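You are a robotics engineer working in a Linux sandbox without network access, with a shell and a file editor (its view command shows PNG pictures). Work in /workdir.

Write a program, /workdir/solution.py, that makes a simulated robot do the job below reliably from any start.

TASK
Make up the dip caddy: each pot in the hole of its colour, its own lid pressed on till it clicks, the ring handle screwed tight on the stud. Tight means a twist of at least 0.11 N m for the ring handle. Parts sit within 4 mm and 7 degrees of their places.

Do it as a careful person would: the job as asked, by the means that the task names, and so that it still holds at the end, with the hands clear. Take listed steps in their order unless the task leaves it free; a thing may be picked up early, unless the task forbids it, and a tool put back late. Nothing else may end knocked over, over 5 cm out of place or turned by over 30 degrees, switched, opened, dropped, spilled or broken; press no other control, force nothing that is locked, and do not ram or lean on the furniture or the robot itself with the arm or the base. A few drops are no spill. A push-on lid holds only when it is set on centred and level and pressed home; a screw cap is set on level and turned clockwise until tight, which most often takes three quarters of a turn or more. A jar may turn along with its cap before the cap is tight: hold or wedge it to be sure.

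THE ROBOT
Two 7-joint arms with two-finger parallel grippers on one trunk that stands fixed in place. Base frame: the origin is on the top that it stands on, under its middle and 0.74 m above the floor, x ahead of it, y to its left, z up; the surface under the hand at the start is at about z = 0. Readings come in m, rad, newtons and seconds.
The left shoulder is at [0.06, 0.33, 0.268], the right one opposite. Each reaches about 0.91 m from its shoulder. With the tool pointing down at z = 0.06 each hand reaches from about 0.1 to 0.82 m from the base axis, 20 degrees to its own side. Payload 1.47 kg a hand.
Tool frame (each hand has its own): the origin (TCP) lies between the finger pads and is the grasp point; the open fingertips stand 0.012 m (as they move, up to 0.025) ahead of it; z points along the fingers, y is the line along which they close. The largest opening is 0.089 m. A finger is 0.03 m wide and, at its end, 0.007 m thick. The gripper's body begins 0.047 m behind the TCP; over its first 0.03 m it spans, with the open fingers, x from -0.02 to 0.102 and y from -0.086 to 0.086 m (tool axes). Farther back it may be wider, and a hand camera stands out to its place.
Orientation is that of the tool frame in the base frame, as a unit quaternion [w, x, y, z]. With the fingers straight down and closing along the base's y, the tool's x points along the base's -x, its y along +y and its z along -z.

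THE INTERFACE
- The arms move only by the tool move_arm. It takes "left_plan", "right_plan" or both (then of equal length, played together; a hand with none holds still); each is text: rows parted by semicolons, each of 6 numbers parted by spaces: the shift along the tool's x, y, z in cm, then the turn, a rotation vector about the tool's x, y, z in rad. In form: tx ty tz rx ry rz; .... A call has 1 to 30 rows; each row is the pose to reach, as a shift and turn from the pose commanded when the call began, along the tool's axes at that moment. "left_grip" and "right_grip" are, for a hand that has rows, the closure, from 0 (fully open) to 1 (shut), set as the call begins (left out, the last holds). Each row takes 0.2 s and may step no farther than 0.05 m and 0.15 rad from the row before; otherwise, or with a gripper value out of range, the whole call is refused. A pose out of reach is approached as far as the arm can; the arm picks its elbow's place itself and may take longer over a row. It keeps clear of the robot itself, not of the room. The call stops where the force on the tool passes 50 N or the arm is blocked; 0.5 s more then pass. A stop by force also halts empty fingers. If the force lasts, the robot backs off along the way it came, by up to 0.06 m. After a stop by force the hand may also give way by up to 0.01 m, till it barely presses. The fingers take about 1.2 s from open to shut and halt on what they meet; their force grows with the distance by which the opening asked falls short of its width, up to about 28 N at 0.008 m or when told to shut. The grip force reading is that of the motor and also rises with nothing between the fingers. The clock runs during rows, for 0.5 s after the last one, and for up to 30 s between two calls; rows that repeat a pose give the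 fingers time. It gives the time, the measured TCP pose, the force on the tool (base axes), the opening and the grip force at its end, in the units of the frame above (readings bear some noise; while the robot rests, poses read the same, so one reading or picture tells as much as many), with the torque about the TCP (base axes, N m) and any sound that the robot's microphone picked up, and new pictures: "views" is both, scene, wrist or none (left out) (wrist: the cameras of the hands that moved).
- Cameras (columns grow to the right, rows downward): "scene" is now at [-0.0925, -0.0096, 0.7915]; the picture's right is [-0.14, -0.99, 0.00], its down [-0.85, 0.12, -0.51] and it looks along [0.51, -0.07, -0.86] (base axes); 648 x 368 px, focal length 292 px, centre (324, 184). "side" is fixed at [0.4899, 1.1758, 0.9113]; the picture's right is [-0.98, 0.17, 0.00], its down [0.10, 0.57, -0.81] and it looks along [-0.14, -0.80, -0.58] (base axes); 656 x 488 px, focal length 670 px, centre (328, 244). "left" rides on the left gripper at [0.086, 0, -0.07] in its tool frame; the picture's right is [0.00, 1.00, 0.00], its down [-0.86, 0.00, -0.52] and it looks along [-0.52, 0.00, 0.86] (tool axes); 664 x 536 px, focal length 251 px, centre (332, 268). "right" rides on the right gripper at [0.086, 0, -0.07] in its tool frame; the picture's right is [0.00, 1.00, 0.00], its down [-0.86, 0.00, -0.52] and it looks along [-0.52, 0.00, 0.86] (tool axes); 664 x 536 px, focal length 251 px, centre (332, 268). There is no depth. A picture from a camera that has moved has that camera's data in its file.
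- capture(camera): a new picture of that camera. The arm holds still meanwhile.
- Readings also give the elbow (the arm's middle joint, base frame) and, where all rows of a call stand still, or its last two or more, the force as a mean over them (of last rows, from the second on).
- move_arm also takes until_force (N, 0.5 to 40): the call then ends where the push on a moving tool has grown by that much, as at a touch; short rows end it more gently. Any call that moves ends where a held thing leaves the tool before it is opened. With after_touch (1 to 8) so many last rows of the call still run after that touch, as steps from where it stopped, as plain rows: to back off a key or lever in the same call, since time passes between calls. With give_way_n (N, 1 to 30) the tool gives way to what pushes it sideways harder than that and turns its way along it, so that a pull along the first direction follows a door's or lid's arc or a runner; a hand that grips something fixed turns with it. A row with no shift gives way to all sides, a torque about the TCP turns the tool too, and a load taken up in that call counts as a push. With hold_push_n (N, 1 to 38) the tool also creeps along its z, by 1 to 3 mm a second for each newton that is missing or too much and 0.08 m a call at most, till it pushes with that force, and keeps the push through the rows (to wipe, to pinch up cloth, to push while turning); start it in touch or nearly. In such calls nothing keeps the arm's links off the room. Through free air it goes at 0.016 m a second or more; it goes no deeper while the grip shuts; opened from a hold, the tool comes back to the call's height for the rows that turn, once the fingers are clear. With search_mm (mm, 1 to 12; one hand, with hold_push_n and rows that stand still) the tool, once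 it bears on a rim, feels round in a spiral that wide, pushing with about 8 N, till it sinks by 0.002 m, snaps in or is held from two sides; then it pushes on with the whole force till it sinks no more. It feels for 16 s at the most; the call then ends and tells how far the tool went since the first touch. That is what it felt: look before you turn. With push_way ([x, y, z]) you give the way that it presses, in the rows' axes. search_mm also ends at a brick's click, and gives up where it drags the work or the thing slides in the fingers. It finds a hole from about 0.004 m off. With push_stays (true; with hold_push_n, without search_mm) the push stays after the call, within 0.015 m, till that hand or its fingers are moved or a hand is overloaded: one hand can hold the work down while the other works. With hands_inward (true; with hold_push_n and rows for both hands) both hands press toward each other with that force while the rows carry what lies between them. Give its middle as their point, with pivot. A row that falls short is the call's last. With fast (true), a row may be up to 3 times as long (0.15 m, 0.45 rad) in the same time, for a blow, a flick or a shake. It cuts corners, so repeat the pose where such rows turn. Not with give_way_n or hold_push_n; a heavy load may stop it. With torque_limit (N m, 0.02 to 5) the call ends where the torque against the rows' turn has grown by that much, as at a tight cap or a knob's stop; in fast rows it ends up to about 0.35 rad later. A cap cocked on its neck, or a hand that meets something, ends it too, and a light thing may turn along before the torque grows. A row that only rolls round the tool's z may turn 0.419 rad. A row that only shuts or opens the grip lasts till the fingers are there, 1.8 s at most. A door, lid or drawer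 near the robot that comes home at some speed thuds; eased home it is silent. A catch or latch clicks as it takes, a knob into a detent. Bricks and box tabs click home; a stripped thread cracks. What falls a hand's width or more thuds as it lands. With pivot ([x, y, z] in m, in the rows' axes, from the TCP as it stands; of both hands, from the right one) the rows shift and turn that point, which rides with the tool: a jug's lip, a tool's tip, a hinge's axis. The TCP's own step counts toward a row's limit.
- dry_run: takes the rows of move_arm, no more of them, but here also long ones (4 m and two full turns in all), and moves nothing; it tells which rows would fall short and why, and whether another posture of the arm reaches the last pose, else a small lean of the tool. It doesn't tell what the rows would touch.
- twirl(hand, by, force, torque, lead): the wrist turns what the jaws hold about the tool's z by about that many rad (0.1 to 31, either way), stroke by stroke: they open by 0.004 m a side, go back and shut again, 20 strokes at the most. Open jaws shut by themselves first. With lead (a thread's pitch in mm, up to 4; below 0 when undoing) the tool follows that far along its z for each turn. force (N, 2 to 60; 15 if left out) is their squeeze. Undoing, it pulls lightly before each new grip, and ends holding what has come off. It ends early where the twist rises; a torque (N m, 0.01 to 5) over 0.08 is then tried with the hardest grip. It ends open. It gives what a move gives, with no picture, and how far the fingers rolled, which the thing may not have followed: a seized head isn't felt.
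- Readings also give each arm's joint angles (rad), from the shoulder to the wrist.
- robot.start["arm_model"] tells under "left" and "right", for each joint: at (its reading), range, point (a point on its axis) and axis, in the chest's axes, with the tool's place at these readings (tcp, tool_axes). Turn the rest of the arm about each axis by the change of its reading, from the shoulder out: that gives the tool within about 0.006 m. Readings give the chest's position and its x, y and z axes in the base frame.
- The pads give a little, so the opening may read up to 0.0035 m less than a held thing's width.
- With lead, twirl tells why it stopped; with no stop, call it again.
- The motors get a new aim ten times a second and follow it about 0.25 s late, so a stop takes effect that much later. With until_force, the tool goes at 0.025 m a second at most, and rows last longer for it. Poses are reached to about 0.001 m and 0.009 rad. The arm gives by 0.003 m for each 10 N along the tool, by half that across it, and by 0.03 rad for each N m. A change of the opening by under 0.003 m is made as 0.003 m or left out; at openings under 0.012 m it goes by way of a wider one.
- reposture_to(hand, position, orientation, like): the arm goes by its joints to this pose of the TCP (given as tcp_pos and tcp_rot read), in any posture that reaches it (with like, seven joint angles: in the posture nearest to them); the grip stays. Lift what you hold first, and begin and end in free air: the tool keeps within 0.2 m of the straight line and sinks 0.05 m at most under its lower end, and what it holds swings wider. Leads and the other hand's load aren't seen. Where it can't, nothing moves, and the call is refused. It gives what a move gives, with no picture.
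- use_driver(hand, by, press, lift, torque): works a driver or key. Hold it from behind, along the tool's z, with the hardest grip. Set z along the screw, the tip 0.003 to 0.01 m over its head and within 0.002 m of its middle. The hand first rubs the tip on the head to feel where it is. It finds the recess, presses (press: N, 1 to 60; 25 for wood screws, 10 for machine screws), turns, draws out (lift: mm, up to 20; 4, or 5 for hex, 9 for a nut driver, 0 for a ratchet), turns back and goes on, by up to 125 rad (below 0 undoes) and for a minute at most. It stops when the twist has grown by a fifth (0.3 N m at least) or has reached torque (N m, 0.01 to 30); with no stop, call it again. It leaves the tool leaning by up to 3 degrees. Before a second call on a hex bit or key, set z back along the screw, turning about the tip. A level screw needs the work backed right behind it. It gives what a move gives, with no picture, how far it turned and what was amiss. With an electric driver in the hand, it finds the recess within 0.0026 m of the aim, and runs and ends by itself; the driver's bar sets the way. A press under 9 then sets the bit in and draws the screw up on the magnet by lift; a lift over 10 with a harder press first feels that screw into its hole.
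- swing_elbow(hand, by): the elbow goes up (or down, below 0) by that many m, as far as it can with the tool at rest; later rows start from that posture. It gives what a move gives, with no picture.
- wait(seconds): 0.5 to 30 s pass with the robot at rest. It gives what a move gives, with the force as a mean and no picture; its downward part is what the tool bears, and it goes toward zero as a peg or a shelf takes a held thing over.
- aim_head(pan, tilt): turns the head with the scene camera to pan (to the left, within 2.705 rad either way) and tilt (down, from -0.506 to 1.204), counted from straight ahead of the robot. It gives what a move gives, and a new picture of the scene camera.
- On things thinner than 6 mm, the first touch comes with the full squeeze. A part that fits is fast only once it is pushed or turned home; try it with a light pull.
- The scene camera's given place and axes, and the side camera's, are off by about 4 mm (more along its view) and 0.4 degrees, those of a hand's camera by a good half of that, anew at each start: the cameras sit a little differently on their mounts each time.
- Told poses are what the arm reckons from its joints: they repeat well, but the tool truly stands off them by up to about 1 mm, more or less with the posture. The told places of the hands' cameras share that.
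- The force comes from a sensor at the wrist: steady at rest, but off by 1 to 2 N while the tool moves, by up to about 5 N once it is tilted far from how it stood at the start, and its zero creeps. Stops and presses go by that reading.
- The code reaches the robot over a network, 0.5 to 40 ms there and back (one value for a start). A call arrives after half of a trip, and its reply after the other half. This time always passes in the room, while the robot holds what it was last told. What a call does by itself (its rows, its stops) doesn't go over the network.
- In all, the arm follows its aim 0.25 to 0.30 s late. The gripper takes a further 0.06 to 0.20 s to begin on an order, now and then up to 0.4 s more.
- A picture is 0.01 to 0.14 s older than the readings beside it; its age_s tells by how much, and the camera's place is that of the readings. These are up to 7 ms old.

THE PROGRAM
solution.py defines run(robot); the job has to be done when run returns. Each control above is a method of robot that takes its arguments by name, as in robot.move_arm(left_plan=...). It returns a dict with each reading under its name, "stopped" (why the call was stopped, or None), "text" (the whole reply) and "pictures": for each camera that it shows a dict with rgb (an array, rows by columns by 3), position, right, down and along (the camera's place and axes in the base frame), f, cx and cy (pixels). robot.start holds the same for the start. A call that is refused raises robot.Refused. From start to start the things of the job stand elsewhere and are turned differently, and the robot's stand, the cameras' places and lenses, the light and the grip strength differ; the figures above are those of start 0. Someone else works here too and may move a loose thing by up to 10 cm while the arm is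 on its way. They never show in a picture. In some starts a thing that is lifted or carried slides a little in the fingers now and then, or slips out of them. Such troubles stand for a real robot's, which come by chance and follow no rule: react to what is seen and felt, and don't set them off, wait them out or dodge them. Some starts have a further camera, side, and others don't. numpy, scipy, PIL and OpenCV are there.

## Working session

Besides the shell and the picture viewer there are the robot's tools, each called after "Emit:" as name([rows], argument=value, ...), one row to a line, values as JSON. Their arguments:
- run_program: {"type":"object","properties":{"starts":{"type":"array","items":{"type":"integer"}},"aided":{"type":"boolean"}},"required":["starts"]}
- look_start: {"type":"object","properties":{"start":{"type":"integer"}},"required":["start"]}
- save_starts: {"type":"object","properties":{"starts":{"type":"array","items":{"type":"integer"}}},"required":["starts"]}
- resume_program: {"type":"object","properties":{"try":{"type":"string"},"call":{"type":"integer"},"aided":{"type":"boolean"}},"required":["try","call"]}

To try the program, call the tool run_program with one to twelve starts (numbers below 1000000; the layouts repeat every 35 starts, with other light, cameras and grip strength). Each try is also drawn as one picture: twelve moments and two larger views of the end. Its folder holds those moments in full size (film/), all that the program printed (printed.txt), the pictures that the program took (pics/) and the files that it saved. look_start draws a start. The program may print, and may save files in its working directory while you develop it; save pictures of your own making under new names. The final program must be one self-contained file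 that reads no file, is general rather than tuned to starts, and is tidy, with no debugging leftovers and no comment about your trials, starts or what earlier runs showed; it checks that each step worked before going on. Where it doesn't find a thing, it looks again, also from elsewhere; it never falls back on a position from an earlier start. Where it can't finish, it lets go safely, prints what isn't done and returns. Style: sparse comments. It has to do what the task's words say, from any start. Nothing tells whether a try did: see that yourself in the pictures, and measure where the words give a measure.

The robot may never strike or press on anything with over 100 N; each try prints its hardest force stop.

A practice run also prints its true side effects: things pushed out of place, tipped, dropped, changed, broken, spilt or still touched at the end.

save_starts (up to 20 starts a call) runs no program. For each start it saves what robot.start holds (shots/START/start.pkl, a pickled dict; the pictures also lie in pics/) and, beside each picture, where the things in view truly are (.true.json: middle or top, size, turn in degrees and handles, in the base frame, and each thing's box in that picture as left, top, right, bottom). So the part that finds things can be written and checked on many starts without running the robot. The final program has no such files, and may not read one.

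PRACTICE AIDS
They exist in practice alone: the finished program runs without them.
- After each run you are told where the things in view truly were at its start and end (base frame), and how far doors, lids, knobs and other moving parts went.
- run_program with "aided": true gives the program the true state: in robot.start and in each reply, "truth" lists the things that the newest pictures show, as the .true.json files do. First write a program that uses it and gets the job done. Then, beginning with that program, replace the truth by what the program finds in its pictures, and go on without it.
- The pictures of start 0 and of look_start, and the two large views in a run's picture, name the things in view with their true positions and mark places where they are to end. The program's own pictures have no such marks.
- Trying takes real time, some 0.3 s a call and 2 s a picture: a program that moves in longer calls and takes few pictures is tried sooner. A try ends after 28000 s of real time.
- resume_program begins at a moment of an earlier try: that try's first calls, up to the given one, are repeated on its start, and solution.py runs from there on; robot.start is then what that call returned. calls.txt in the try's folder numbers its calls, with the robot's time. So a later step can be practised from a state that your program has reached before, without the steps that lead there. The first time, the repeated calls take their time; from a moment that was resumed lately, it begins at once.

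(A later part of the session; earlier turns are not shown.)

Emit:
run_program(starts=[38,12,13,19,20,23,24,26,28,32], aided=true)

```text
start 38: the program ran to its end; ended at 555 s after 2420 calls; force stops 0; side effects: none; picture: runs/013_start38/film.png
truly, at the start (base frame, m): black dip caddy middle [0.207, -0.091, 0.019], turned 96.0 degrees; garlic dip pot middle [0.138, 0.183, 0.02], turned -63.0 degrees; hot dip pot middle [0.314, 0.097, 0.02], turned 158.0 degrees; herb dip pot middle [0.452, 0.155, 0.02], turned -120.0 degrees; almond dip pot middle [0.231, 0.1, 0.02], turned -89.0 degrees; gravy dip pot middle [0.021, -0.091, 0.02], turned -164.0 degrees; mustard dip pot middle [0.315, 0.245, 0.02], turned 36.0 degrees; white dip lid middle [0.022, -0.198, 0.005], turned -70.0 degrees; red dip lid middle [0.483, -0.462, 0.005], turned -100.0 degrees; green dip lid middle [0.188, -0.345, 0.005], turned -99.0 degrees; orange dip lid middle [0.028, -0.489, 0.005], turned -80.0 degrees; brown dip lid middle [-0.074, -0.287, 0.005], turned -104.0 degrees; yellow dip lid middle [0.203, -0.538, 0.005], turned 54.0 degrees; ring handle middle [0.268, -0.442, 0.01], turned -96.0 degrees; leaflet middle [0.474, -0.178, 0.133], turned -85.0 degrees
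truly, at the end (base frame, m): black dip caddy middle [0.206, -0.09, 0.019], turned 95.0 degrees; garlic dip pot middle [0.169, -0.174, 0.026], turned -24.0 degrees; hot dip pot middle [0.161, -0.093, 0.026], turned 158.0 degrees; herb dip pot middle [0.154, -0.014, 0.026], turned 178.0 degrees; almond dip pot middle [0.256, -0.165, 0.026], turned -110.0 degrees; gravy dip pot middle [0.251, -0.086, 0.026], turned -125.0 degrees; mustard dip pot middle [0.243, -0.006, 0.026], turned -5.0 degrees; white dip lid middle [0.022, -0.198, 0.005], turned -70.0 degrees; red dip lid middle [0.483, -0.462, 0.005], turned -100.0 degrees; green dip lid middle [0.154, -0.014, 0.044], turned 180.0 degrees; orange dip lid middle [0.028, -0.489, 0.005], turned -80.0 degrees; brown dip lid middle [0.251, -0.086, 0.044], turned 75.0 degrees; yellow dip lid middle [0.243, -0.006, 0.044], turned 173.0 degrees; ring handle middle [0.206, -0.09, 0.088], turned 95.0 degrees
 0 w 0.0472 dry 64 real 196
211 s: the left hand did not get there: it fell short
212 s: the left hand did not get there: it fell short
213 s: the left hand did not get there: it fell short
214 s: the left hand did not get there: it fell short
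214 s: the left hand finds no way to [0.169 0.61  0.28 ]
214 s: the left hand finds no way to [0.169 0.61  0.28 ]
214 s: the left hand finds no way to [0.169 0.61  0.28 ]
214 s: the left hand finds no way to [0.169 0.61  0.28 ]
231 took the green lid left r 0.69 twist 110 pitch -12 w 0.0554 dry 113 real 243
   load shifted the green lid [0.1 0.6 0.4] tilt 1
   247 press touch -0.0004 F [ 0.  -0.1  0.7] M 0.0
   249 pressed -0.0020 F [-1.1  3.1 14.7] M 0.01
265 s: no hand can take the orange lid
265 s: no hand can take the orange lid
265 s: no hand can take the orange lid
265 s: no hand can take the orange lid
349 took the brown lid right r 0.14 twist -27 pitch -24 w 0.0558 dry 2145 real 720
   372 press touch -0.0003 F [-0.4 -0.2  1. ] M 0.0
   374 pressed -0.0018 F [-2.6 -2.4 15.7] M 0.0
389 took the yellow lid right r 0.25 twist -5 pitch 0 w 0.0554 dry 2153 real 766
   407 press touch -0.0001 F [-0.1 -0.3  1.3] M 0.0
   410 pressed -0.0020 F [-1.5 -3.7 20.6] M 0.0
424 took the ring handle right r 0.25 twist 21 pitch 0 w 0.0082 dry 2158 real 805
   load shifted the ring handle [ 0.3  0.9 -0.9] tilt 96
447 took the ring handle right r 0.52 twist -6 pitch 48 w 0.0082 dry 2162 real 827
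   load shifted the ring handle [ 1.5  1.1 -1.6] tilt 0
472 took the ring handle right r 0.52 twist 31 pitch 0 w 0.0055 dry 2167 real 855
   load shifted the ring handle [ 0.1 -1.1 -0.1] tilt 1
   load shifted the ring handle [-0.9 -0.1  0.4] tilt 1
   479 knob down -0.0000 F [ 0.1 -0.4  0.1] M 0.01
   484 stroke 3.14 None -0.0008 F [-0.9 -5.9  3. ] M -0.01
   496 stroke 6.28 None -0.0010 F [-1.3 -3.9  3.6] M 0.03
   507 stroke 9.41 None -0.0017 F [-5.3 -2.6  4.8] M 0.02
   519 stroke 12.55 None -0.0019 F [-5.2 -1.8  3. ] M 0.02
   531 stroke 15.68 None -0.0033 F [-2.2 -2.2  5.4] M 0.03
   542 stroke 18.64 stopped in row 21 (right hand): the torque grew by the amount asked; the commanded pose is now the measured one -0.0031 F [-1.4 -0.3  0.5] M -0.14
   544 tighten 0.1800 F [-0.1 -0.3  0. ] M 0.18
   545 tighten 0.1900 F [ 0.  -0.3 -0.2] M 0.19
   546 tighten 0.1700 F [ 0.1 -0.1  0.1] M 0.17
   547 tighten 0.2000 F [-0.1 -0.1 -0.1] M 0.2
   548 tighten 0.7100 F [ 0.2 -0.3  0.2] M 0.71
Not done: the white lid, the red lid, the orange lid

start 12: the program ran to its end; ended at 613 s after 442 calls; force stops 0; side effects: none; picture: runs/013_start12/film.png
truly, at the start (base frame, m): black dip caddy middle [0.29, -0.05, 0.019], turned -90.0 degrees; garlic dip pot middle [0.152, 0.098, 0.02], turned -72.0 degrees; hot dip pot middle [0.374, 0.212, 0.02], turned -37.0 degrees; herb dip pot middle [0.395, 0.312, 0.02], turned 92.0 degrees; almond dip pot middle [0.428, 0.011, 0.02], turned -102.0 degrees; gravy dip pot middle [0.142, 0.184, 0.02], turned 97.0 degrees; mustard dip pot middle [0.346, 0.13, 0.02], turned -99.0 degrees; white dip lid middle [0.277, -0.244, 0.005], turned -44.0 degrees; red dip lid middle [0.374, -0.386, 0.005], turned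 -125.0 degrees; green dip lid middle [0.176, -0.37, 0.005], turned -32.0 degrees; orange dip lid middle [0.09, -0.059, 0.005], turned -3.0 degrees; brown dip lid middle [0.17, -0.493, 0.005], turned -127.0 degrees; yellow dip lid middle [0.426, -0.287, 0.005], turned -78.0 degrees; ring handle middle [0.549, -0.505, 0.01], turned 170.0 degrees; leaflet middle [0.579, -0.05, 0.133], turned -90.0 degrees
truly, at the end (base frame, m): black dip caddy middle [0.29, -0.05, 0.019], turned -90.0 degrees; garlic dip pot middle [0.334, 0.03, 0.026], turned -49.0 degrees; hot dip pot middle [0.336, -0.05, 0.026], turned -78.0 degrees; herb dip pot middle [0.335, -0.13, 0.026], turned 36.0 degrees; almond dip pot middle [0.246, 0.03, 0.026], turned -22.0 degrees; gravy dip pot middle [0.245, -0.049, 0.026], turned 56.0 degrees; mustard dip pot middle [0.246, -0.13, 0.026], turned -120.0 degrees; white dip lid middle [0.334, 0.03, 0.044], turned -4.0 degrees; red dip lid middle [0.336, -0.05, 0.044], turned -58.0 degrees; green dip lid middle [0.335, -0.13, 0.044], turned 49.0 degrees; orange dip lid middle [0.246, 0.03, 0.044], turned -4.0 degrees; brown dip lid middle [0.245, -0.049, 0.044], turned -28.0 degrees; yellow dip lid middle [0.246, -0.13, 0.044], turned -18.0 degrees; ring handle middle [0.29, -0.05, 0.088], turned -91.0 degrees
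  242 pressed -0.0020 F [-1.9 -4.5 25.2] M -0.01
257 took the red lid right r 0.32 twist -5 pitch 0 w 0.0552 dry 61 real 245
   273 press touch -0.0000 F [ 0.1 -0.1  1.6] M 0.0
   275 pressed -0.0020 F [-5.3 -6.3 24. ] M -0.06
289 took the green lid right r 0.12 twist 4 pitch -24 w 0.0552 dry 65 real 279
   !! 290.8 move_arm None stopped in row 7 (right hand): the held thing left the tool; the commanded pose is now the measured one
   LOST the green lid [ 0.302 -0.273  0.105] 0.048
291 s: the green lid slipped out of the fingers
334 took the green lid right r 0.20 twist -1 pitch 0 w 0.0557 dry 79 real 320
   348 press touch -0.0000 F [ 0.  -0.4  2. ] M 0.0
   351 pressed -0.0016 F [-3.8 -4.2 18.6] M -0.02
372 took the orange lid left r 0.39 twist 26 pitch -12 w 0.0557 dry 84 real 358
   386 press touch -0.0000 F [-0.2 -0.1  0.5] M 0.0
   390 pressed -0.0026 F [-3.5  5.1 21.6] M 0.0
   !! 390.8 move_arm None stopped in row 1 (left hand): the held thing left the tool; the commanded pose is now the measured one
408 took the brown lid right r 0.20 twist -4 pitch 0 w 0.0557 dry 89 real 396
   load shifted the brown lid [1.1 1.4 0.3] tilt 1
   425 press touch 0.0000 F [ 0.3 -0.4  1.9] M 0.01
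   427 pressed -0.0016 F [-1.6 -3.4 17.2] M 0.01
442 took the yellow lid right r 0.37 twist -22 pitch 0 w 0.0557 dry 93 real 431
   456 press touch 0.0000 F [ 0.2 -0.3  1.5] M 0.0
   460 pressed -0.0018 F [-3.1 -3.6 22.6] M 0.0
476 took the ring handle right r 0.52 twist -79 pitch 0 w 0.0077 dry 97 real 467
503 took the ring handle right r 0.60 twist -0 pitch 48 w 0.0079 dry 100 real 492
   load shifted the ring handle [ 2.4  0.8 -1.6] tilt 1
527 took the ring handle right r 0.53 twist 3 pitch 0 w 0.0055 dry 103 real 514
   532 knob down 0.0180 F [ 0.  -0.5  0.1] M 0.0
   537 knob down -0.0003 F [ 0.  -0.2  1. ] M 0.01
   542 stroke 3.14 None -0.0006 F [ 0.4 -3.9  2.5] M 0.03
   554 stroke 6.29 None -0.0012 F [-0.4 -4.4  4.9] M 0.04
   566 stroke 9.42 None -0.0028 F [-1.4 -2.7  6.1] M 0.03
   578 stroke 12.55 None -0.0021 F [-0.5  1.8  2.8] M 0.01
   590 stroke 15.70 None -0.0024 F [-0.4 -1.3  4. ] M 0.03
   601 stroke 18.66 stopped in row 21 (right hand): the torque grew by the amount asked; the commanded pose is now the measured one -0.0033 F [0.2 0.  1.8] M -0.16
   602 tighten 0.1800 F [ 0.5 -0.3  0.9] M 0.18
   603 tighten 0.2000 F [ 0.3 -0.5  0.9] M 0.2
   604 tighten 0.1900 F [ 0.4 -0.5  1. ] M 0.19
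   606 tighten 0.3000 F [ 0.1 -0.2  0.9] M 0.3
The caddy is made up.

start 13: the program ran to its end; ended at 489 s after 499 calls; force stops 0; side effects: none; picture: runs/013_start13/film.png
truly, at the start (base frame, m): black dip caddy middle [0.318, 0.005, 0.019], turned -8.0 degrees; garlic dip pot middle [0.269, 0.317, 0.02], turned -68.0 degrees; hot dip pot middle [0.026, 0.227, 0.02], turned -40.0 degrees; herb dip pot middle [0.437, 0.292, 0.02], turned 166.0 degrees; almond dip pot middle [0.115, -0.107, 0.02], turned -26.0 degrees; gravy dip pot middle [0.157, 0.164, 0.02], turned -91.0 degrees; mustard dip pot middle [0.331, 0.208, 0.02], turned -166.0 degrees; white dip lid middle [0.418, -0.268, 0.005], turned 150.0 degrees; red dip lid middle [0.357, -0.387, 0.005], turned -49.0 degrees; green dip lid middle [0.187, -0.298, 0.005], turned 87.0 degrees; orange dip lid middle [0.086, -0.202, 0.005], turned -15.0 degrees; brown dip lid middle [0.232, -0.179, 0.005], turned -171.0 degrees; yellow dip lid middle [0.273, -0.331, 0.005], turned -93.0 degrees; ring handle middle [0.436, -0.522, 0.01], turned -113.0 degrees; leaflet middle [0.593, -0.043, 0.133], turned -88.0 degrees
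truly, at the end (base frame, m): black dip caddy middle [0.318, 0.005, 0.019], turned -8.0 degrees; garlic dip pot middle [0.245, 0.06, 0.026], turned -128.0 degrees; hot dip pot middle [0.324, 0.049, 0.026], turned 16.0 degrees; herb dip pot middle [0.402, 0.038, 0.026], turned 126.0 degrees; almond dip pot middle [0.233, -0.029, 0.026], turned -6.0 degrees; gravy dip pot middle [0.311, -0.039, 0.026], turned -111.0 degrees; mustard dip pot middle [0.39, -0.05, 0.026], turned 174.0 degrees; white dip lid middle [0.245, 0.06, 0.044], turned 170.0 degrees; red dip lid middle [0.324, 0.049, 0.044], turned 11.0 degrees; green dip lid middle [0.402, 0.038, 0.044], turned 87.0 degrees; orange dip lid middle [0.233, -0.029, 0.044], turned -15.0 degrees; brown dip lid middle [0.311, -0.039, 0.044], turned -151.0 degrees; yellow dip lid middle [0.39, -0.05, 0.044], turned -61.0 degrees; ring handle middle [0.208, -0.237, 0.063], turned -44.0 degrees
84 took the white pot left r 0.21 twist 4 pitch 0 w 0.0473 dry 20 real 67
118 took the red pot left r 0.11 twist 3 pitch -24 w 0.0473 dry 92 real 145
138 took the green pot left r 0.38 twist 6 pitch 0 w 0.0473 dry 95 real 165
157 took the orange pot left r 0.44 twist -7 pitch 0 w 0.0473 dry 98 real 185
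184 took the brown pot right r 0.50 twist -4 pitch 0 w 0.0468 dry 102 real 209
210 took the yellow pot left r 0.30 twist -6 pitch 0 w 0.0473 dry 106 real 232
239 took the white lid right r 0.36 twist 35 pitch 0 w 0.0549 dry 110 real 259
   254 press touch -0.0004 F [-0.1 -0.3  0.7] M 0.0
   259 pressed -0.0026 F [-0.5 -3.9 19.7] M -0.01
274 took the red lid right r 0.30 twist -4 pitch 0 w 0.0556 dry 114 real 298
   290 press touch -0.0004 F [-0.2 -0.1  0.6] M 0.0
   294 pressed -0.0021 F [-4.5 -6.  23. ] M 0.0
318 took the green lid left r 0.64 twist 49 pitch 0 w 0.0556 dry 121 real 342
   334 press touch 0.0000 F [-0.2  0.3  0.9] M 0.01
   338 pressed -0.0021 F [-1.5  0.4 17.4] M -0.01
354 took the orange lid left r 0.53 twist 27 pitch 24 w 0.0556 dry 156 real 393
   370 press touch -0.0003 F [-0.1  0.1  1. ] M 0.0
   373 pressed -0.0019 F [-3.1  5.8 24.3] M 0.01
386 took the brown lid left r 0.54 twist -4 pitch 0 w 0.0551 dry 160 real 425
   400 press touch -0.0000 F [-0.1 -0.3  1.2] M 0.01
   402 pressed -0.0019 F [-2.2  3.1 16.5] M 0.01
421 took the yellow lid right r 0.21 twist 0 pitch 0 w 0.0556 dry 165 real 461
   436 press touch -0.0004 F [-0.5 -0.4  0.8] M 0.01
   438 pressed -0.0020 F [-3.5 -3.  14.4] M 0.01
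452 took the ring handle right r 0.42 twist 4 pitch 55 w 0.0081 dry 169 real 495
   load shifted the ring handle [ 2.2 -0.4 -2.3] tilt 2
478 s: the left hand did not get there: it fell short
478 s: no hand can take the ring handle
478 s: no hand can take the ring handle
478 s: no hand can take the ring handle
Not done: the ring handle

start 19: the program ran to its end; ended at 843 s after 1381 calls; force stops 0; side effects: none; picture: runs/013_start19/film.png
truly, at the start (base frame, m): black dip caddy middle [0.182, -0.166, 0.019], turned -5.0 degrees; garlic dip pot middle [0.315, 0.041, 0.02], turned 30.0 degrees; hot dip pot middle [0.38, -0.126, 0.02], turned 140.0 degrees; herb dip pot middle [0.411, 0.165, 0.02], turned 93.0 degrees; almond dip pot middle [0.1, 0.067, 0.02], turned 61.0 degrees; gravy dip pot middle [0.191, 0.001, 0.02], turned 3.0 degrees; mustard dip pot middle [0.393, 0.073, 0.02], turned 99.0 degrees; white dip lid middle [0.532, -0.532, 0.005], turned -169.0 degrees; red dip lid middle [0.345, -0.496, 0.005], turned 72.0 degrees; green dip lid middle [0.217, -0.368, 0.005], turned 111.0 degrees; orange dip lid middle [0.404, -0.385, 0.005], turned 115.0 degrees; brown dip lid middle [0.405, -0.256, 0.005], turned 137.0 degrees; yellow dip lid middle [0.168, -0.537, 0.005], turned -117.0 degrees; ring handle middle [0.373, -0.591, 0.01], turned 82.0 degrees; leaflet middle [0.602, -0.103, 0.133], turned -91.0 degrees
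truly, at the end (base frame, m): black dip caddy middle [0.182, -0.165, 0.019], turned -6.0 degrees; garlic dip pot middle [0.108, -0.114, 0.026], turned -11.0 degrees; hot dip pot middle [0.187, -0.122, 0.026], turned 119.0 degrees; herb dip pot middle [0.267, -0.13, 0.026], turned 53.0 degrees; almond dip pot middle [0.1, 0.067, 0.02], turned 61.0 degrees; gravy dip pot middle [0.178, -0.21, 0.026], turned 2.0 degrees; mustard dip pot middle [0.258, -0.218, 0.026], turned 77.0 degrees; white dip lid middle [0.108, -0.114, 0.044], turned -70.0 degrees; red dip lid middle [0.187, -0.122, 0.044], turned 150.0 degrees; green dip lid middle [0.267, -0.13, 0.044], turned 150.0 degrees; orange dip lid middle [0.404, -0.385, 0.005], turned 115.0 degrees; brown dip lid middle [0.178, -0.21, 0.044], turned 136.0 degrees; yellow dip lid middle [0.258, -0.218, 0.044], turned -18.0 degrees; ring handle middle [0.182, -0.165, 0.088], turned 173.0 degrees
-5 pitch 0 w 0.0476 dry 25 real 79
111 took the green pot left r 0.39 twist -5 pitch 0 w 0.0467 dry 28 real 97
199 s: the left hand did not get there: it fell short
276 s: the left hand did not get there: it fell short
353 s: the left hand did not get there: it fell short
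430 s: the left hand did not get there: it fell short
507 took the brown pot left r 0.36 twist -7 pitch 12 w 0.0467 dry 879 real 656
527 took the yellow pot left r 0.42 twist -7 pitch 0 w 0.0472 dry 882 real 675
556 took the white lid right r 0.51 twist -7 pitch 0 w 0.0552 dry 886 real 701
   load shifted the white lid [-0.2 -1.  -0.7] tilt 1
   575 press touch 0.0000 F [0.4 0.2 0.9] M 0.01
   578 pressed -0.0015 F [-1.8 -5.3 22.3] M 0.01
594 took the red lid right r 0.33 twist 0 pitch 0 w 0.0545 dry 890 real 743
   610 press touch 0.0003 F [0.1 0.2 0.5] M 0.02
   613 pressed -0.0015 F [-1.2 -2.8 19.6] M 0.02
626 took the green lid right r 0.16 twist -1 pitch -12 w 0.0552 dry 894 real 778
   641 press touch 0.0003 F [-0.3  0.3  0.3] M 0.02
   643 pressed -0.0015 F [-2.9 -2.4 14.4] M 0.02
656 took the brown lid right r 0.35 twist 33 pitch -12 w 0.0555 dry 898 real 811
   679 press touch -0.0000 F [-0.4  0.1 -0.1] M 0.03
   680 pressed -0.0018 F [-1.8 -1.8  9.7] M 0.03
695 took the yellow lid right r 0.23 twist 2 pitch 0 w 0.0555 dry 904 real 848
   711 press touch 0.0001 F [-0.4  0.6  0.6] M 0.02
   714 pressed -0.0015 F [-6.8 -3.1 21.1] M -0.01
732 took the ring handle right r 0.41 twist -148 pitch 55 w 0.008 dry 908 real 889
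   load shifted the ring handle [ 1.1 -0.6 -0.7] tilt 1
756 took the ring handle right r 0.44 twist -11 pitch 0 w 0.0056 dry 911 real 912
   load shifted the ring handle [-1.2  0.7  0. ] tilt 1
   763 knob down -0.0002 F [-0.3  0.3 -0.4] M 0.02
   774 stroke 3.13 None -0.0004 F [-0.9 -1.5  3.1] M 0.04
   785 stroke 6.28 None -0.0014 F [-0.5 -0.7  3. ] M 0.05
   796 stroke 9.41 None -0.0022 F [-0.9 -0.8  3.1] M 0.05
   808 stroke 12.55 None -0.0030 F [ 2.8 -1.1  2. ] M 0.04
   820 stroke 15.69 None -0.0038 F [-0.3 -1.2  3.1] M 0.04
   831 stroke 18.65 stopped in row 21 (right hand): the torque grew by the amount asked; the commanded pose is now the measured one -0.0040 F [-0.1  0.2  0.4] M -0.12
   832 tighten 0.2000 F [ 0.4  0.2 -0.3] M 0.2
   833 tighten 0.1900 F [0.2 0.4 0.3] M 0.19
   834 tighten 0.1900 F [ 0.   0.  -0.2] M 0.19
   835 tighten 0.2100 F [ 0.1 -0.1 -0.1] M 0.21
   836 tighten 0.6900 F [ 0.2  0.  -0.2] M 0.69
Not done: the orange pot, the orange lid

start 20: the program ran to its end; ended at 440 s after 426 calls; force stops 0; side effects: none; picture: runs/013_start20/film.png
truly, at the start (base frame, m): black dip caddy middle [0.29, -0.05, 0.019], turned -90.0 degrees; garlic dip pot middle [0.244, 0.28, 0.02], turned 66.0 degrees; hot dip pot middle [0.501, 0.253, 0.02], turned 51.0 degrees; herb dip pot middle [0.44, 0.03, 0.02], turned 77.0 degrees; almond dip pot middle [0.389, 0.137, 0.02], turned 178.0 degrees; gravy dip pot middle [0.109, 0.189, 0.02], turned -98.0 degrees; mustard dip pot middle [0.186, 0.132, 0.02], turned -30.0 degrees; white dip lid middle [0.164, -0.362, 0.005], turned -129.0 degrees; red dip lid middle [0.51, -0.339, 0.005], turned 80.0 degrees; green dip lid middle [0.284, -0.267, 0.005], turned -17.0 degrees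; orange dip lid middle [0.506, -0.448, 0.005], turned 63.0 degrees; brown dip lid middle [0.428, -0.213, 0.005], turned -89.0 degrees; yellow dip lid middle [0.214, -0.471, 0.005], turned -108.0 degrees; ring handle middle [0.402, -0.351, 0.01], turned -13.0 degrees; leaflet middle [0.596, -0.01, 0.133], turned -91.0 degrees
truly, at the end (base frame, m): black dip caddy middle [0.29, -0.05, 0.019], turned -90.0 degrees; garlic dip pot middle [0.335, 0.031, 0.026], turned 25.0 degrees; hot dip pot middle [0.335, -0.05, 0.026], turned -109.0 degrees; herb dip pot middle [0.335, -0.13, 0.026], turned 77.0 degrees; almond dip pot middle [0.247, 0.029, 0.026], turned 158.0 degrees; gravy dip pot middle [0.246, -0.049, 0.026], turned -138.0 degrees; mustard dip pot middle [0.246, -0.129, 0.026], turned -50.0 degrees; white dip lid middle [0.335, 0.031, 0.044], turned -69.0 degrees; red dip lid middle [0.335, -0.05, 0.044], turned 118.0 degrees; green dip lid middle [0.335, -0.13, 0.044], turned 3.0 degrees; orange dip lid middle [0.247, 0.029, 0.044], turned 143.0 degrees; brown dip lid middle [0.246, -0.049, 0.044], turned -9.0 degrees; yellow dip lid middle [0.246, -0.129, 0.044], turned -8.0 degrees; ring handle middle [0.12, -0.2, 0.063], turned -12.0 degrees
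79 took the white pot left r 0.19 twist 0 pitch 0 w 0.0471 dry 20 real 62
101 took the red pot left r 0.45 twist 115 pitch 0 w 0.0471 dry 23 real 82
122 took the green pot left r 0.48 twist -22 pitch 0 w 0.0477 dry 29 real 104
   load shifted the green pot [-1.4 -0.8  0.5] tilt 1
144 took the orange pot left r 0.38 twist 0 pitch 0 w 0.0477 dry 35 real 126
176 took the brown pot right r 0.52 twist -10 pitch 12 w 0.0471 dry 100 real 191
195 took the yellow pot right r 0.48 twist 0 pitch 0 w 0.0477 dry 103 real 210
   load shifted the yellow pot [-0.8  0.2  0.2] tilt 1
222 took the white lid right r 0.11 twist 2 pitch -24 w 0.0555 dry 127 real 249
   238 press touch -0.0001 F [-0.2  0.5  0.8] M 0.01
   242 pressed -0.0019 F [-3.9 -3.8 23.4] M 0.0
249 s: the red lid is not where it was
250 s: the red lid is not where it was
260 took the red lid right r 0.53 twist 3 pitch 0 w 0.0543 dry 133 real 291
   276 press touch -0.0000 F [-0.4  0.5  1.1] M -0.01
   280 pressed -0.0021 F [-5.4 -4.4 26.3] M -0.02
293 took the green lid right r 0.23 twist -1 pitch 0 w 0.0555 dry 137 real 327
   load shifted the green lid [-0.   0.7 -0.3] tilt 1
   306 press touch -0.0001 F [-0.1  0.5  0.6] M 0.01
   309 pressed -0.0018 F [-3.  -0.8 14.2] M 0.0
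323 took the orange lid right r 0.46 twist -0 pitch 0 w 0.0543 dry 141 real 358
   340 press touch -0.0001 F [-0.1  0.6  1. ] M 0.0
   344 pressed -0.0020 F [-3.  -3.2 18.9] M 0.0
358 took the brown lid right r 0.39 twist -48 pitch 0 w 0.0555 dry 145 real 396
   load shifted the brown lid [-0.6 -0.5  0.6] tilt 1
   373 press touch -0.0004 F [0.3 1.1 1. ] M -0.01
   376 pressed -0.0015 F [-2.4 -0.6 14. ] M 0.0
390 took the yellow lid right r 0.21 twist -3 pitch 0 w 0.0555 dry 149 real 427
   406 press touch -0.0000 F [-0.4  0.9  0.5] M 0.0
   408 pressed -0.0018 F [-2.8 -2.4 14.7] M 0.0
420 took the ring handle right r 0.34 twist 80 pitch 55 w 0.0081 dry 153 real 459
439 s: no hand can take the ring handle
439 s: no hand can take the ring handle
439 s: no hand can take the ring handle
439 s: no hand can take the ring handle
Not done: the ring handle

start 23: the program ran to its end; ended at 534 s after 372 calls; force stops 0; side effects: none; picture: runs/013_start23/film.png
truly, at the start (base frame, m): black dip caddy middle [0.32, -0.143, 0.019], turned 0.0 degrees; garlic dip pot middle [0.253, 0.065, 0.02], turned -40.0 degrees; hot dip pot middle [0.421, 0.195, 0.02], turned -56.0 degrees; herb dip pot middle [0.26, 0.262, 0.02], turned -76.0 degrees; almond dip pot middle [0.375, 0.076, 0.02], turned -13.0 degrees; gravy dip pot middle [0.09, -0.06, 0.02], turned 96.0 degrees; mustard dip pot middle [0.107, 0.093, 0.02], turned -158.0 degrees; white dip lid middle [0.446, -0.287, 0.005], turned -90.0 degrees; red dip lid middle [0.086, -0.44, 0.005], turned 12.0 degrees; green dip lid middle [0.316, -0.303, 0.005], turned 135.0 degrees; orange dip lid middle [0.249, -0.465, 0.005], turned 156.0 degrees; brown dip lid middle [0.425, -0.499, 0.005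], turned -113.0 degrees; yellow dip lid middle [0.321, -0.667, 0.005], turned -161.0 degrees; ring handle middle [0.404, -0.398, 0.01], turned 77.0 degrees; leaflet middle [0.592, -0.132, 0.133], turned -92.0 degrees
truly, at the end (base frame, m): black dip caddy middle [0.32, -0.143, 0.019], turned 0.0 degrees; garlic dip pot middle [0.242, -0.098, 0.026], turned -40.0 degrees; hot dip pot middle [0.32, -0.099, 0.026], turned -96.0 degrees; herb dip pot middle [0.402, -0.099, 0.026], turned -117.0 degrees; almond dip pot middle [0.241, -0.187, 0.026], turned -33.0 degrees; gravy dip pot middle [0.321, -0.189, 0.026], turned 115.0 degrees; mustard dip pot middle [0.401, -0.186, 0.026], turned 142.0 degrees; white dip lid middle [0.242, -0.098, 0.044], turned -60.0 degrees; red dip lid middle [0.32, -0.099, 0.044], turned 111.0 degrees; green dip lid middle [0.402, -0.099, 0.044], turned 175.0 degrees; orange dip lid middle [0.241, -0.187, 0.044], turned -124.0 degrees; brown dip lid middle [0.321, -0.189, 0.044], turned -33.0 degrees; yellow dip lid middle [0.401, -0.186, 0.044], turned -81.0 degrees; ring handle middle [0.32, -0.143, 0.088], turned 0.0 degrees
y 29 real 120
   load shifted the orange pot [-0.2  0.2 -0. ] tilt 1
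157 took the brown pot left r 0.39 twist 11 pitch 0 w 0.0473 dry 32 real 140
189 took the yellow pot right r 0.43 twist 6 pitch 0 w 0.0475 dry 36 real 169
210 s: the fingers met something on the way to the white lid
212 s: the white lid is not where it was
226 took the white lid right r 0.33 twist -5 pitch 0 w 0.0548 dry 42 real 204
   240 press touch -0.0001 F [-0.6 -0.4  1.3] M -0.01
   242 pressed -0.0018 F [-4.3 -4.  16.4] M 0.0
257 took the red lid right r 0.11 twist 2 pitch -24 w 0.0555 dry 46 real 235
   load shifted the red lid [ 0.6 -0.1  0.5] tilt 1
   274 press touch -0.0003 F [-0.1 -0.1  0.9] M 0.0
   278 pressed -0.0020 F [-4.1 -2.2 18.7] M -0.01
290 took the green lid right r 0.26 twist -6 pitch 0 w 0.0555 dry 50 real 269
   305 press touch -0.0003 F [-0.4 -0.4  1. ] M 0.0
   309 pressed -0.0021 F [-5.5 -3.2 23.3] M -0.01
323 took the orange lid right r 0.23 twist 6 pitch 0 w 0.0553 dry 54 real 304
   337 press touch -0.0004 F [ 0.  -0.1  1.2] M 0.01
   340 pressed -0.0019 F [-4.5 -3.4 16.5] M -0.03
354 took the brown lid right r 0.40 twist -5 pitch 0 w 0.0553 dry 58 real 336
   369 press touch 0.0000 F [-0.2 -0.3  0.9] M 0.0
   371 pressed -0.0020 F [-2.8 -1.8 14.4] M 0.0
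387 took the yellow lid right r 0.43 twist 7 pitch 0 w 0.0553 dry 62 real 371
   405 press touch -0.0001 F [-0.3 -0.2  1.1] M 0.0
   408 pressed -0.0018 F [-3.8 -1.1 13.6] M 0.0
422 took the ring handle right r 0.35 twist 178 pitch 55 w 0.008 dry 66 real 407
   load shifted the ring handle [ 2.3  0.6 -1.3] tilt 0
447 took the ring handle right r 0.46 twist -24 pitch 0 w 0.0055 dry 69 real 427
   load shifted the ring handle [ 0.2 -0.2 -0.2] tilt 1
   453 knob down 0.0000 F [-0.4 -0.6  0.5] M -0.02
   464 stroke 3.15 None -0.0003 F [ 2.6 -0.7  2.4] M 0.0
   476 stroke 6.29 None -0.0013 F [ 2.9 -1.1  1.8] M -0.02
   487 stroke 9.43 None -0.0019 F [ 1.2 -1.8  4.9] M 0.01
   499 stroke 12.57 None -0.0023 F [-1.3 -0.8  3.5] M 0.01
   510 stroke 15.71 None -0.0027 F [ 4.7 -1.4  2.3] M -0.04
   522 stroke 18.65 stopped in row 21 (right hand): the torque grew by the amount asked; the commanded pose is now the measured one -0.0040 F [ 0.1 -0.5  0.4] M -0.15
   523 tighten 0.1500 F [ 0.  -0.6  0.1] M 0.15
   524 tighten 0.1700 F [-0.1 -0.4  0.2] M 0.17
   525 tighten 0.1800 F [ 0.  -0.7  0.1] M 0.18
   526 tighten 0.1600 F [ 0.1 -0.8  0. ] M 0.16
   527 tighten 0.6400 F [ 0.  -1.3  0.3] M 0.64
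The caddy is made up.

start 24: the program ran to its end; ended at 533 s after 373 calls; force stops 0; side effects: none; picture: runs/013_start24/film.png
truly, at the start (base frame, m): black dip caddy middle [0.29, -0.25, 0.019], turned -90.0 degrees; garlic dip pot middle [0.238, 0.089, 0.02], turned 63.0 degrees; hot dip pot middle [0.508, 0.046, 0.02], turned 22.0 degrees; herb dip pot middle [0.413, 0.066, 0.02], turned -3.0 degrees; almond dip pot middle [0.297, -0.025, 0.02], turned -139.0 degrees; gravy dip pot middle [0.391, 0.138, 0.02], turned 89.0 degrees; mustard dip pot middle [0.14, -0.063, 0.02], turned -100.0 degrees; white dip lid middle [0.409, -0.051, 0.005], turned 124.0 degrees; red dip lid middle [0.242, -0.757, 0.005], turned 2.0 degrees; green dip lid middle [0.082, -0.52, 0.005], turned -70.0 degrees; orange dip lid middle [0.418, -0.477, 0.005], turned -35.0 degrees; brown dip lid middle [0.218, -0.51, 0.005], turned 31.0 degrees; yellow dip lid middle [0.323, -0.477, 0.005], turned -106.0 degrees; ring handle middle [0.167, -0.634, 0.01], turned -98.0 degrees; leaflet middle [0.593, -0.222, 0.133], turned -89.0 degrees
truly, at the end (base frame, m): black dip caddy middle [0.29, -0.25, 0.019], turned -90.0 degrees; garlic dip pot middle [0.335, -0.17, 0.026], turned 63.0 degrees; hot dip pot middle [0.336, -0.249, 0.026], turned -57.0 degrees; herb dip pot middle [0.335, -0.33, 0.026], turned -63.0 degrees; almond dip pot middle [0.247, -0.17, 0.026], turned -140.0 degrees; gravy dip pot middle [0.246, -0.249, 0.026], turned 49.0 degrees; mustard dip pot middle [0.246, -0.33, 0.026], turned -160.0 degrees; white dip lid middle [0.335, -0.17, 0.044], turned 124.0 degrees; red dip lid middle [0.336, -0.249, 0.044], turned 102.0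 degrees; green dip lid middle [0.335, -0.33, 0.044], turned 10.0 degrees; orange dip lid middle [0.247, -0.17, 0.044], turned 25.0 degrees; brown dip lid middle [0.246, -0.249, 0.044], turned 111.0 degrees; yellow dip lid middle [0.246, -0.33, 0.044], turned -67.0 degrees; ring handle middle [0.29, -0.25, 0.088], turned -90.0 degrees
0477 dry 33 real 152
   load shifted the brown pot [ 0.1 -0.1 -0.1] tilt 1
197 took the yellow pot right r 0.28 twist -13 pitch -12 w 0.048 dry 36 real 175
217 took the white lid right r 0.45 twist 6 pitch 0 w 0.0543 dry 39 real 197
   load shifted the white lid [ 0.3  0.7 -0.6] tilt 1
   231 press touch -0.0000 F [0.3 0.6 1.4] M -0.01
   233 pressed -0.0016 F [-2.1 -2.  16.3] M 0.0
249 took the red lid right r 0.46 twist 7 pitch 0 w 0.0555 dry 43 real 227
   266 press touch 0.0000 F [-0.2  0.3  1.8] M 0.0
   269 pressed -0.0016 F [-4.1 -1.3 22.6] M -0.01
283 s: the fingers did not shut on the green lid
286 s: the green lid is not where it was
296 took the green lid right r 0.25 twist -0 pitch 0 w 0.0552 dry 50 real 274
   311 press touch 0.0003 F [0.4 0.8 1.4] M -0.01
   313 pressed -0.0016 F [-3.4  0.3 16.9] M -0.01
326 took the orange lid right r 0.39 twist 7 pitch 0 w 0.0552 dry 54 real 306
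   load shifted the orange lid [-0.1  0.1 -0.3] tilt 1
   342 press touch 0.0000 F [-0.2  0.6  1.3] M 0.0
   344 pressed -0.0016 F [-3.6 -1.4 18.2] M -0.01
358 took the brown lid right r 0.24 twist 4 pitch 0 w 0.0549 dry 58 real 341
   374 press touch 0.0003 F [0.2 0.3 1.3] M -0.02
   377 pressed -0.0019 F [-3.9 -0.4 23.7] M 0.0
390 took the yellow lid right r 0.30 twist -1 pitch -12 w 0.0549 dry 62 real 379
   load shifted the yellow lid [ 0.4 -0.6 -0.2] tilt 1
   404 press touch -0.0001 F [-0.1  0.2  1.6] M 0.0
   407 pressed -0.0020 F [-3.7  0.4 23.2] M 0.02
420 took the ring handle right r 0.32 twist 62 pitch 55 w 0.0081 dry 66 real 413
   load shifted the ring handle [ 2.5 -1.3 -1.7] tilt 1
443 took the ring handle right r 0.31 twist -76 pitch 0 w 0.0057 dry 69 real 434
   load shifted the ring handle [-0.2 -0.5 -0.5] tilt 1
   451 knob down -0.0002 F [0.  0.2 0.8] M 0.0
   462 stroke 3.14 None -0.0007 F [-0.2  3.9  3. ] M 0.01
   474 stroke 6.29 None -0.0017 F [-1.2  3.5  2.6] M 0.01
   485 stroke 9.44 None -0.0028 F [-2.  -0.3  3.9] M 0.03
   497 stroke 12.58 None -0.0027 F [-1.  -2.5  4.1] M 0.01
   509 stroke 15.72 None -0.0030 F [-1.  -0.7  3.8] M 0.02
   521 stroke 18.66 stopped in row 21 (right hand): the torque grew by the amount asked; the commanded pose is now the measured one -0.0032 F [0.1 1.2 1. ] M -0.16
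   522 tighten 0.1500 F [0.6 0.9 0.4] M 0.15
   523 tighten 0.1400 F [0.6 0.7 0.2] M 0.14
   524 tighten 0.1800 F [0.7 0.6 0.3] M 0.18
   526 tighten 0.1700 F [0.9 0.9 0.4] M 0.17
   527 tighten 0.7500 F [0.2 0.5 0.6] M 0.75
The caddy is made up.

start 26: the program ran to its end; ended at 549 s after 474 calls; force stops 0; side effects: none; picture: runs/013_start26/film.png
truly, at the start (base frame, m): black dip caddy middle [0.242, -0.036, 0.019], turned 92.0 degrees; garlic dip pot middle [0.462, 0.308, 0.02], turned -145.0 degrees; hot dip pot middle [0.406, -0.073, 0.02], turned -175.0 degrees; herb dip pot middle [0.279, 0.253, 0.02], turned -178.0 degrees; almond dip pot middle [0.264, 0.177, 0.02], turned 121.0 degrees; gravy dip pot middle [0.186, 0.26, 0.02], turned 72.0 degrees; mustard dip pot middle [0.423, 0.05, 0.02], turned 39.0 degrees; white dip lid middle [0.405, -0.209, 0.005], turned 133.0 degrees; red dip lid middle [0.217, -0.515, 0.005], turned -96.0 degrees; green dip lid middle [0.484, -0.331, 0.005], turned -110.0 degrees; orange dip lid middle [0.301, -0.28, 0.005], turned -20.0 degrees; brown dip lid middle [0.573, -0.413, 0.005], turned 71.0 degrees; yellow dip lid middle [0.19, -0.252, 0.005], turned -111.0 degrees; ring handle middle [0.183, -0.406, 0.01], turned -101.0 degrees; leaflet middle [0.589, -0.022, 0.133], turned -88.0 degrees
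truly, at the end (base frame, m): black dip caddy middle [0.242, -0.036, 0.019], turned 92.0 degrees; garlic dip pot middle [0.201, -0.118, 0.026], turned 136.0 degrees; hot dip pot middle [0.199, -0.038, 0.026], turned -175.0 degrees; herb dip pot middle [0.196, 0.043, 0.026], turned 162.0 degrees; almond dip pot middle [0.288, -0.115, 0.026], turned 101.0 degrees; mustard dip pot middle [0.283, 0.047, 0.026], turned 39.0 degrees; white dip lid middle [0.201, -0.118, 0.044], turned 173.0 degrees; red dip lid middle [0.199, -0.038, 0.044], turned -16.0 degrees; green dip lid middle [0.196, 0.043, 0.044], turned -30.0 degrees; orange dip lid middle [0.288, -0.115, 0.044], turned 20.0 degrees; brown dip lid middle [0.287, -0.034, 0.044], turned 130.0 degrees; yellow dip lid middle [0.283, 0.047, 0.044], turned -51.0 degrees; ring handle middle [0.242, -0.036, 0.088], turned -89.0 degrees
0473 dry 30 real 128
179 took the brown pot right r 0.60 twist 27 pitch 24 w 0.0469 dry 99 real 204
197 took the yellow pot right r 0.53 twist 14 pitch 0 w 0.0475 dry 102 real 223
216 took the white lid right r 0.37 twist -4 pitch 0 w 0.0557 dry 105 real 242
   load shifted the white lid [ 0.8 -0.6 -0.4] tilt 1
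   230 press touch 0.0000 F [-0.1 -0.4  1. ] M 0.01
   232 pressed -0.0018 F [-2.  -2.6 14.7] M -0.01
246 took the red lid right r 0.24 twist 5 pitch 0 w 0.0552 dry 109 real 273
   263 press touch 0.0003 F [-0.4 -0.1  0.3] M 0.0
   266 pressed -0.0015 F [-3.  -3.3 18.9] M -0.01
281 took the green lid right r 0.42 twist 0 pitch 0 w 0.0552 dry 113 real 309
   297 press touch 0.0003 F [-0.3 -0.1  1.1] M 0.0
   299 pressed -0.0013 F [-0.8 -2.5 13.7] M 0.01
312 took the orange lid right r 0.25 twist 3 pitch 0 w 0.0557 dry 117 real 343
   326 press touch 0.0005 F [-0.7 -0.3  0.5] M 0.0
   329 pressed -0.0015 F [-2.9 -2.6 18.3] M 0.0
344 took the brown lid right r 0.52 twist -6 pitch 0 w 0.0552 dry 121 real 376
   load shifted the brown lid [ 0.6  0.1 -0.3] tilt 1
   361 press touch 0.0004 F [0.1 0.  0.5] M -0.01
   364 pressed -0.0014 F [-2.8 -3.1 18.6] M -0.01
386 took the yellow lid left r 0.60 twist -27 pitch 12 w 0.0552 dry 148 real 434
   load shifted the yellow lid [0.5 0.7 0.2] tilt 1
   401 press touch -0.0004 F [ 0.6 -0.8  1. ] M -0.01
   405 pressed -0.0020 F [-3.2  3.  23.6] M 0.0
421 took the ring handle right r 0.16 twist 19 pitch -12 w 0.0079 dry 153 real 471
   load shifted the ring handle [-0.1 -1.  -0.2] tilt 96
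446 took the ring handle right r 0.59 twist -6 pitch 48 w 0.0079 dry 163 real 497
   load shifted the ring handle [ 2.8 -0.6 -1.2] tilt 1
469 took the ring handle right r 0.59 twist -29 pitch 0 w 0.0055 dry 167 real 518
   476 knob down -0.0005 F [-2.5 -0.3  0.6] M 0.01
   481 stroke 3.14 None -0.0006 F [-1.4  2.2  1.8] M 0.02
   492 stroke 6.28 None -0.0014 F [-3.   0.   3.8] M 0.01
   504 stroke 9.43 None -0.0018 F [-1.6 -0.7  3.4] M 0.0
   515 stroke 12.58 None -0.0028 F [-2.2  1.2  3.6] M 0.01
   526 stroke 15.71 None -0.0038 F [-0.6 -1.2  2.7] M -0.01
   538 stroke 18.70 stopped in row 21 (right hand): the torque grew by the amount asked; the commanded pose is now the measured one -0.0031 F [-0.9  0.6 -0.2] M -0.16
   539 tighten 0.1700 F [-0.3 -0.6 -0.2] M 0.17
   540 tighten 0.1400 F [-0.3  0.1 -0.6] M 0.14
   541 tighten 0.1600 F [ 0.  -0.2 -0.3] M 0.16
   542 tighten 0.6200 F [-0.3 -0.9  0. ] M 0.62
The caddy is made up.

start 28: the program ran to its end; ended at 588 s after 404 calls; force stops 0; side effects: none; picture: runs/013_start28/film.png
truly, at the start (base frame, m): black dip caddy middle [0.29, 0.15, 0.019], turned -90.0 degrees; garlic dip pot middle [0.252, 0.511, 0.02], turned 171.0 degrees; hot dip pot middle [0.506, 0.479, 0.02], turned 60.0 degrees; herb dip pot middle [0.241, 0.361, 0.02], turned -76.0 degrees; almond dip pot middle [0.105, 0.431, 0.02], turned 104.0 degrees; gravy dip pot middle [0.365, 0.546, 0.02], turned 59.0 degrees; mustard dip pot middle [0.357, 0.451, 0.02], turned -22.0 degrees; white dip lid middle [0.17, -0.257, 0.005], turned 77.0 degrees; red dip lid middle [0.318, -0.121, 0.005], turned -98.0 degrees; green dip lid middle [0.128, 0.144, 0.005], turned 34.0 degrees; orange dip lid middle [0.441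, -0.126, 0.005], turned 43.0 degrees; brown dip lid middle [0.336, -0.031, 0.005], turned -77.0 degrees; yellow dip lid middle [0.155, -0.05, 0.005], turned 143.0 degrees; ring handle middle [0.492, -0.265, 0.01], turned 43.0 degrees; leaflet middle [0.551, 0.162, 0.133], turned -97.0 degrees
truly, at the end (base frame, m): black dip caddy middle [0.29, 0.15, 0.019], turned -90.0 degrees; garlic dip pot middle [0.335, 0.231, 0.026], turned 86.0 degrees; herb dip pot middle [0.333, 0.071, 0.026], turned -136.0 degrees; almond dip pot middle [0.245, 0.231, 0.026], turned 4.0 degrees; white dip lid middle [0.335, 0.231, 0.044], turned 58.0 degrees; red dip lid middle [0.335, 0.15, 0.044], turned -77.0 degrees; green dip lid middle [0.333, 0.071, 0.044], turned 14.0 degrees; orange dip lid middle [0.245, 0.231, 0.044], turned 103.0 degrees; brown dip lid middle [0.244, 0.149, 0.044], turned -97.0 degrees; yellow dip lid middle [0.245, 0.07, 0.044], turned 123.0 degrees; ring handle middle [0.29, 0.15, 0.088], turned 90.0 degrees
 0.  -0.6] tilt 1
168 took the orange pot left r 0.11 twist -6 pitch -24 w 0.0477 dry 32 real 140
   load shifted the orange pot [0.3 0.9 0.2] tilt 1
190 took the brown pot left r 0.37 twist -5 pitch 0 w 0.0474 dry 35 real 162
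212 took the yellow pot left r 0.32 twist -7 pitch 0 w 0.0474 dry 38 real 184
234 took the white lid left r 0.60 twist 79 pitch 0 w 0.0547 dry 44 real 207
   251 press touch -0.0000 F [ 0.  -0.2  0.8] M 0.0
   254 pressed -0.0020 F [-7.   1.9 26.5] M 0.01
268 took the red lid left r 0.52 twist 0 pitch 0 w 0.055 dry 48 real 243
   283 press touch -0.0001 F [0.1 0.2 1. ] M -0.01
   286 pressed -0.0020 F [-5.2  1.8 15.7] M 0.0
306 took the green lid right r 0.48 twist -7 pitch 0 w 0.055 dry 53 real 282
   321 press touch 0.0001 F [ 0.1 -0.9  0.6] M 0.02
   325 pressed -0.0020 F [-3.9 -6.4 20.6] M 0.01
339 took the orange lid right r 0.43 twist -13 pitch 0 w 0.0557 dry 57 real 316
   load shifted the orange lid [-0.3 -0.5  0.1] tilt 1
   356 press touch 0.0000 F [-0.3 -1.1  0.6] M 0.02
   361 pressed -0.0018 F [-2.3 -7.  23.2] M 0.03
375 took the brown lid right r 0.41 twist 13 pitch 0 w 0.055 dry 61 real 357
   389 press touch 0.0000 F [-0.4 -1.3  0.8] M 0.01
   393 pressed -0.0018 F [-2.3 -5.2 18.7] M 0.01
406 took the yellow lid right r 0.30 twist 4 pitch 0 w 0.0557 dry 65 real 394
   420 press touch -0.0000 F [ 0.  -1.3  0.7] M 0.02
   424 pressed -0.0019 F [-1.2 -4.2 18.7] M 0.03
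439 took the ring handle right r 0.43 twist -57 pitch 0 w 0.008 dry 69 real 426
476 took the ring handle left r 0.58 twist -4 pitch 55 w 0.008 dry 73 real 458
   load shifted the ring handle [ 2.6 -0.  -2. ] tilt 1
499 took the ring handle left r 0.47 twist 25 pitch 0 w 0.0058 dry 76 real 479
   load shifted the ring handle [-0.   0.4 -0.2] tilt 1
   505 knob down -0.0005 F [-0.8 -0.4 -0.5] M -0.02
   517 stroke 3.14 None -0.0008 F [-1.5 -1.5  5.1] M -0.01
   528 stroke 6.29 None -0.0002 F [-2.1 -0.5  4.9] M 0.01
   540 stroke 9.43 None -0.0020 F [-2.   4.4  4. ] M 0.0
   552 stroke 12.57 None -0.0021 F [-0.8  1.2  2.8] M 0.01
   563 stroke 15.71 None -0.0036 F [-2.5 -1.5  4.5] M 0.0
   575 stroke 18.68 stopped in row 21 (left hand): the torque grew by the amount asked; the commanded pose is now the measured one -0.0041 F [ 0.7 -0.2  0.7] M -0.18
   576 tighten 0.1400 F [ 0.2 -0.5  0.3] M 0.14
   578 tighten 0.1600 F [-0.2 -0.1  0.1] M 0.16
   579 tighten 0.1600 F [-0.2  0.   0.2] M 0.16
   580 tighten 0.3300 F [-0.3 -0.4  0. ] M 0.33
The caddy is made up.

start 32: the program ran to its end; ended at 543 s after 436 calls; force stops 0; side effects: none; picture: runs/013_start32/film.png
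truly, at the start (base frame, m): black dip caddy middle [0.312, -0.224, 0.019], turned -89.0 degrees; garlic dip pot middle [0.097, -0.052, 0.02], turned -114.0 degrees; hot dip pot middle [0.261, 0.147, 0.02], turned -159.0 degrees; herb dip pot middle [0.354, 0.004, 0.02], turned 168.0 degrees; almond dip pot middle [0.423, 0.185, 0.02], turned 60.0 degrees; gravy dip pot middle [0.386, 0.078, 0.02], turned 9.0 degrees; mustard dip pot middle [0.113, -0.192, 0.02], turned -56.0 degrees; white dip lid middle [0.278, -0.423, 0.005], turned -41.0 degrees; red dip lid middle [0.31, -0.786, 0.005], turned -133.0 degrees; green dip lid middle [0.447, -0.463, 0.005], turned -100.0 degrees; orange dip lid middle [0.498, -0.643, 0.005], turned 75.0 degrees; brown dip lid middle [0.314, -0.553, 0.005], turned 21.0 degrees; yellow dip lid middle [0.091, -0.628, 0.005], turned 104.0 degrees; ring handle middle [0.298, -0.637, 0.01], turned 157.0 degrees; leaflet middle [0.582, -0.184, 0.133], turned -91.0 degrees
truly, at the end (base frame, m): black dip caddy middle [0.312, -0.224, 0.019], turned -90.0 degrees; garlic dip pot middle [0.354, -0.144, 0.026], turned -95.0 degrees; hot dip pot middle [0.358, -0.222, 0.026], turned 161.0 degrees; herb dip pot middle [0.358, -0.302, 0.026], turned 124.0 degrees; gravy dip pot middle [0.269, -0.225, 0.026], turned 11.0 degrees; mustard dip pot middle [0.269, -0.303, 0.026], turned -13.0 degrees; white dip lid middle [0.354, -0.144, 0.044], turned 18.0 degrees; red dip lid middle [0.358, -0.222, 0.044], turned -33.0 degrees; green dip lid middle [0.358, -0.302, 0.044], turned -80.0 degrees; orange dip lid middle [0.267, -0.144, 0.044], turned 154.0 degrees; brown dip lid middle [0.269, -0.225, 0.044], turned 140.0 degrees; yellow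 dip lid middle [0.269, -0.303, 0.044], turned -116.0 degrees; ring handle middle [0.312, -0.224, 0.088], turned -89.0 degrees
4 twist -4 pitch 0 w 0.0467 dry 27 real 107
151 took the orange pot left r 0.39 twist 7 pitch 0 w 0.0473 dry 31 real 130
   load shifted the orange pot [0.4 0.2 0.1] tilt 1
163 s: the brown pot is not where it was
172 took the brown pot left r 0.36 twist -6 pitch 0 w 0.0467 dry 35 real 153
195 took the yellow pot left r 0.53 twist -36 pitch 24 w 0.0476 dry 100 real 194
226 took the white lid right r 0.24 twist -7 pitch 0 w 0.0545 dry 108 real 223
   240 press touch -0.0005 F [ 0.  -0.2  0.8] M 0.01
   244 pressed -0.0024 F [-4.8 -2.7 24.2] M 0.01
260 took the red lid right r 0.52 twist 1 pitch 0 w 0.0551 dry 112 real 259
   279 press touch -0.0005 F [-0.5 -0.2  0.7] M 0.01
   282 pressed -0.0023 F [-6.5 -2.5 20.8] M 0.03
296 took the green lid right r 0.41 twist 4 pitch 0 w 0.0551 dry 116 real 302
   310 press touch -0.0005 F [-0.1 -0.3  0.8] M 0.01
   314 pressed -0.0025 F [-7.7 -1.  26.9] M 0.02
328 took the orange lid right r 0.54 twist 6 pitch 0 w 0.0548 dry 120 real 336
   346 press touch -0.0005 F [-0.1 -0.1  0.6] M 0.02
   350 pressed -0.0025 F [-4.1 -4.6 26.9] M 0.01
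365 took the brown lid right r 0.34 twist -34 pitch 0 w 0.0551 dry 124 real 376
   381 press touch -0.0006 F [-0.2 -0.4  1. ] M 0.01
   384 pressed -0.0028 F [-4.5 -2.1 20. ] M 0.01
400 took the yellow lid right r 0.30 twist -6 pitch 0 w 0.0548 dry 128 real 414
   417 press touch -0.0006 F [ 0.  -0.5  0.8] M 0.02
   421 pressed -0.0024 F [-8.6 -3.1 28.3] M 0.03
438 took the ring handle right r 0.39 twist -61 pitch 55 w 0.0081 dry 132 real 456
   load shifted the ring handle [ 2.7 -0.1 -1.5] tilt 0
461 took the ring handle right r 0.26 twist 74 pitch 0 w 0.0055 dry 135 real 475
   load shifted the ring handle [0.4 0.1 0. ] tilt 1
   467 knob down -0.0000 F [-0.1  0.7  0. ] M 0.02
   472 stroke 3.15 None -0.0008 F [-1.4 -0.3  3.1] M 0.04
   484 stroke 6.28 None -0.0014 F [-2.6 -8.   6. ] M 0.03
   496 stroke 9.42 None -0.0029 F [-1.  -3.4  3.5] M 0.03
   508 stroke 12.56 None -0.0026 F [-0.8 -8.4  3.8] M -0.02
   519 stroke 15.70 None -0.0030 F [-2.6 -1.6  4.7] M 0.03
   531 stroke 18.64 stopped in row 21 (right hand): the torque grew by the amount asked; the commanded pose is now the measured one -0.0038 F [-0.5  0.3  0.6] M -0.15
   532 tighten 0.1700 F [ 0.2 -0.4 -0.1] M 0.17
   534 tighten 0.2000 F [ 0.2 -0.5  0. ] M 0.2
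   535 tighten 0.1600 F [ 0.2 -0.3 -0.1] M 0.16
   536 tighten 0.2000 F [ 0.2 -0.4 -0.1] M 0.2
   537 tighten 0.7400 F [-0.4 -0.7  0.2] M 0.74
The caddy is made up.
```

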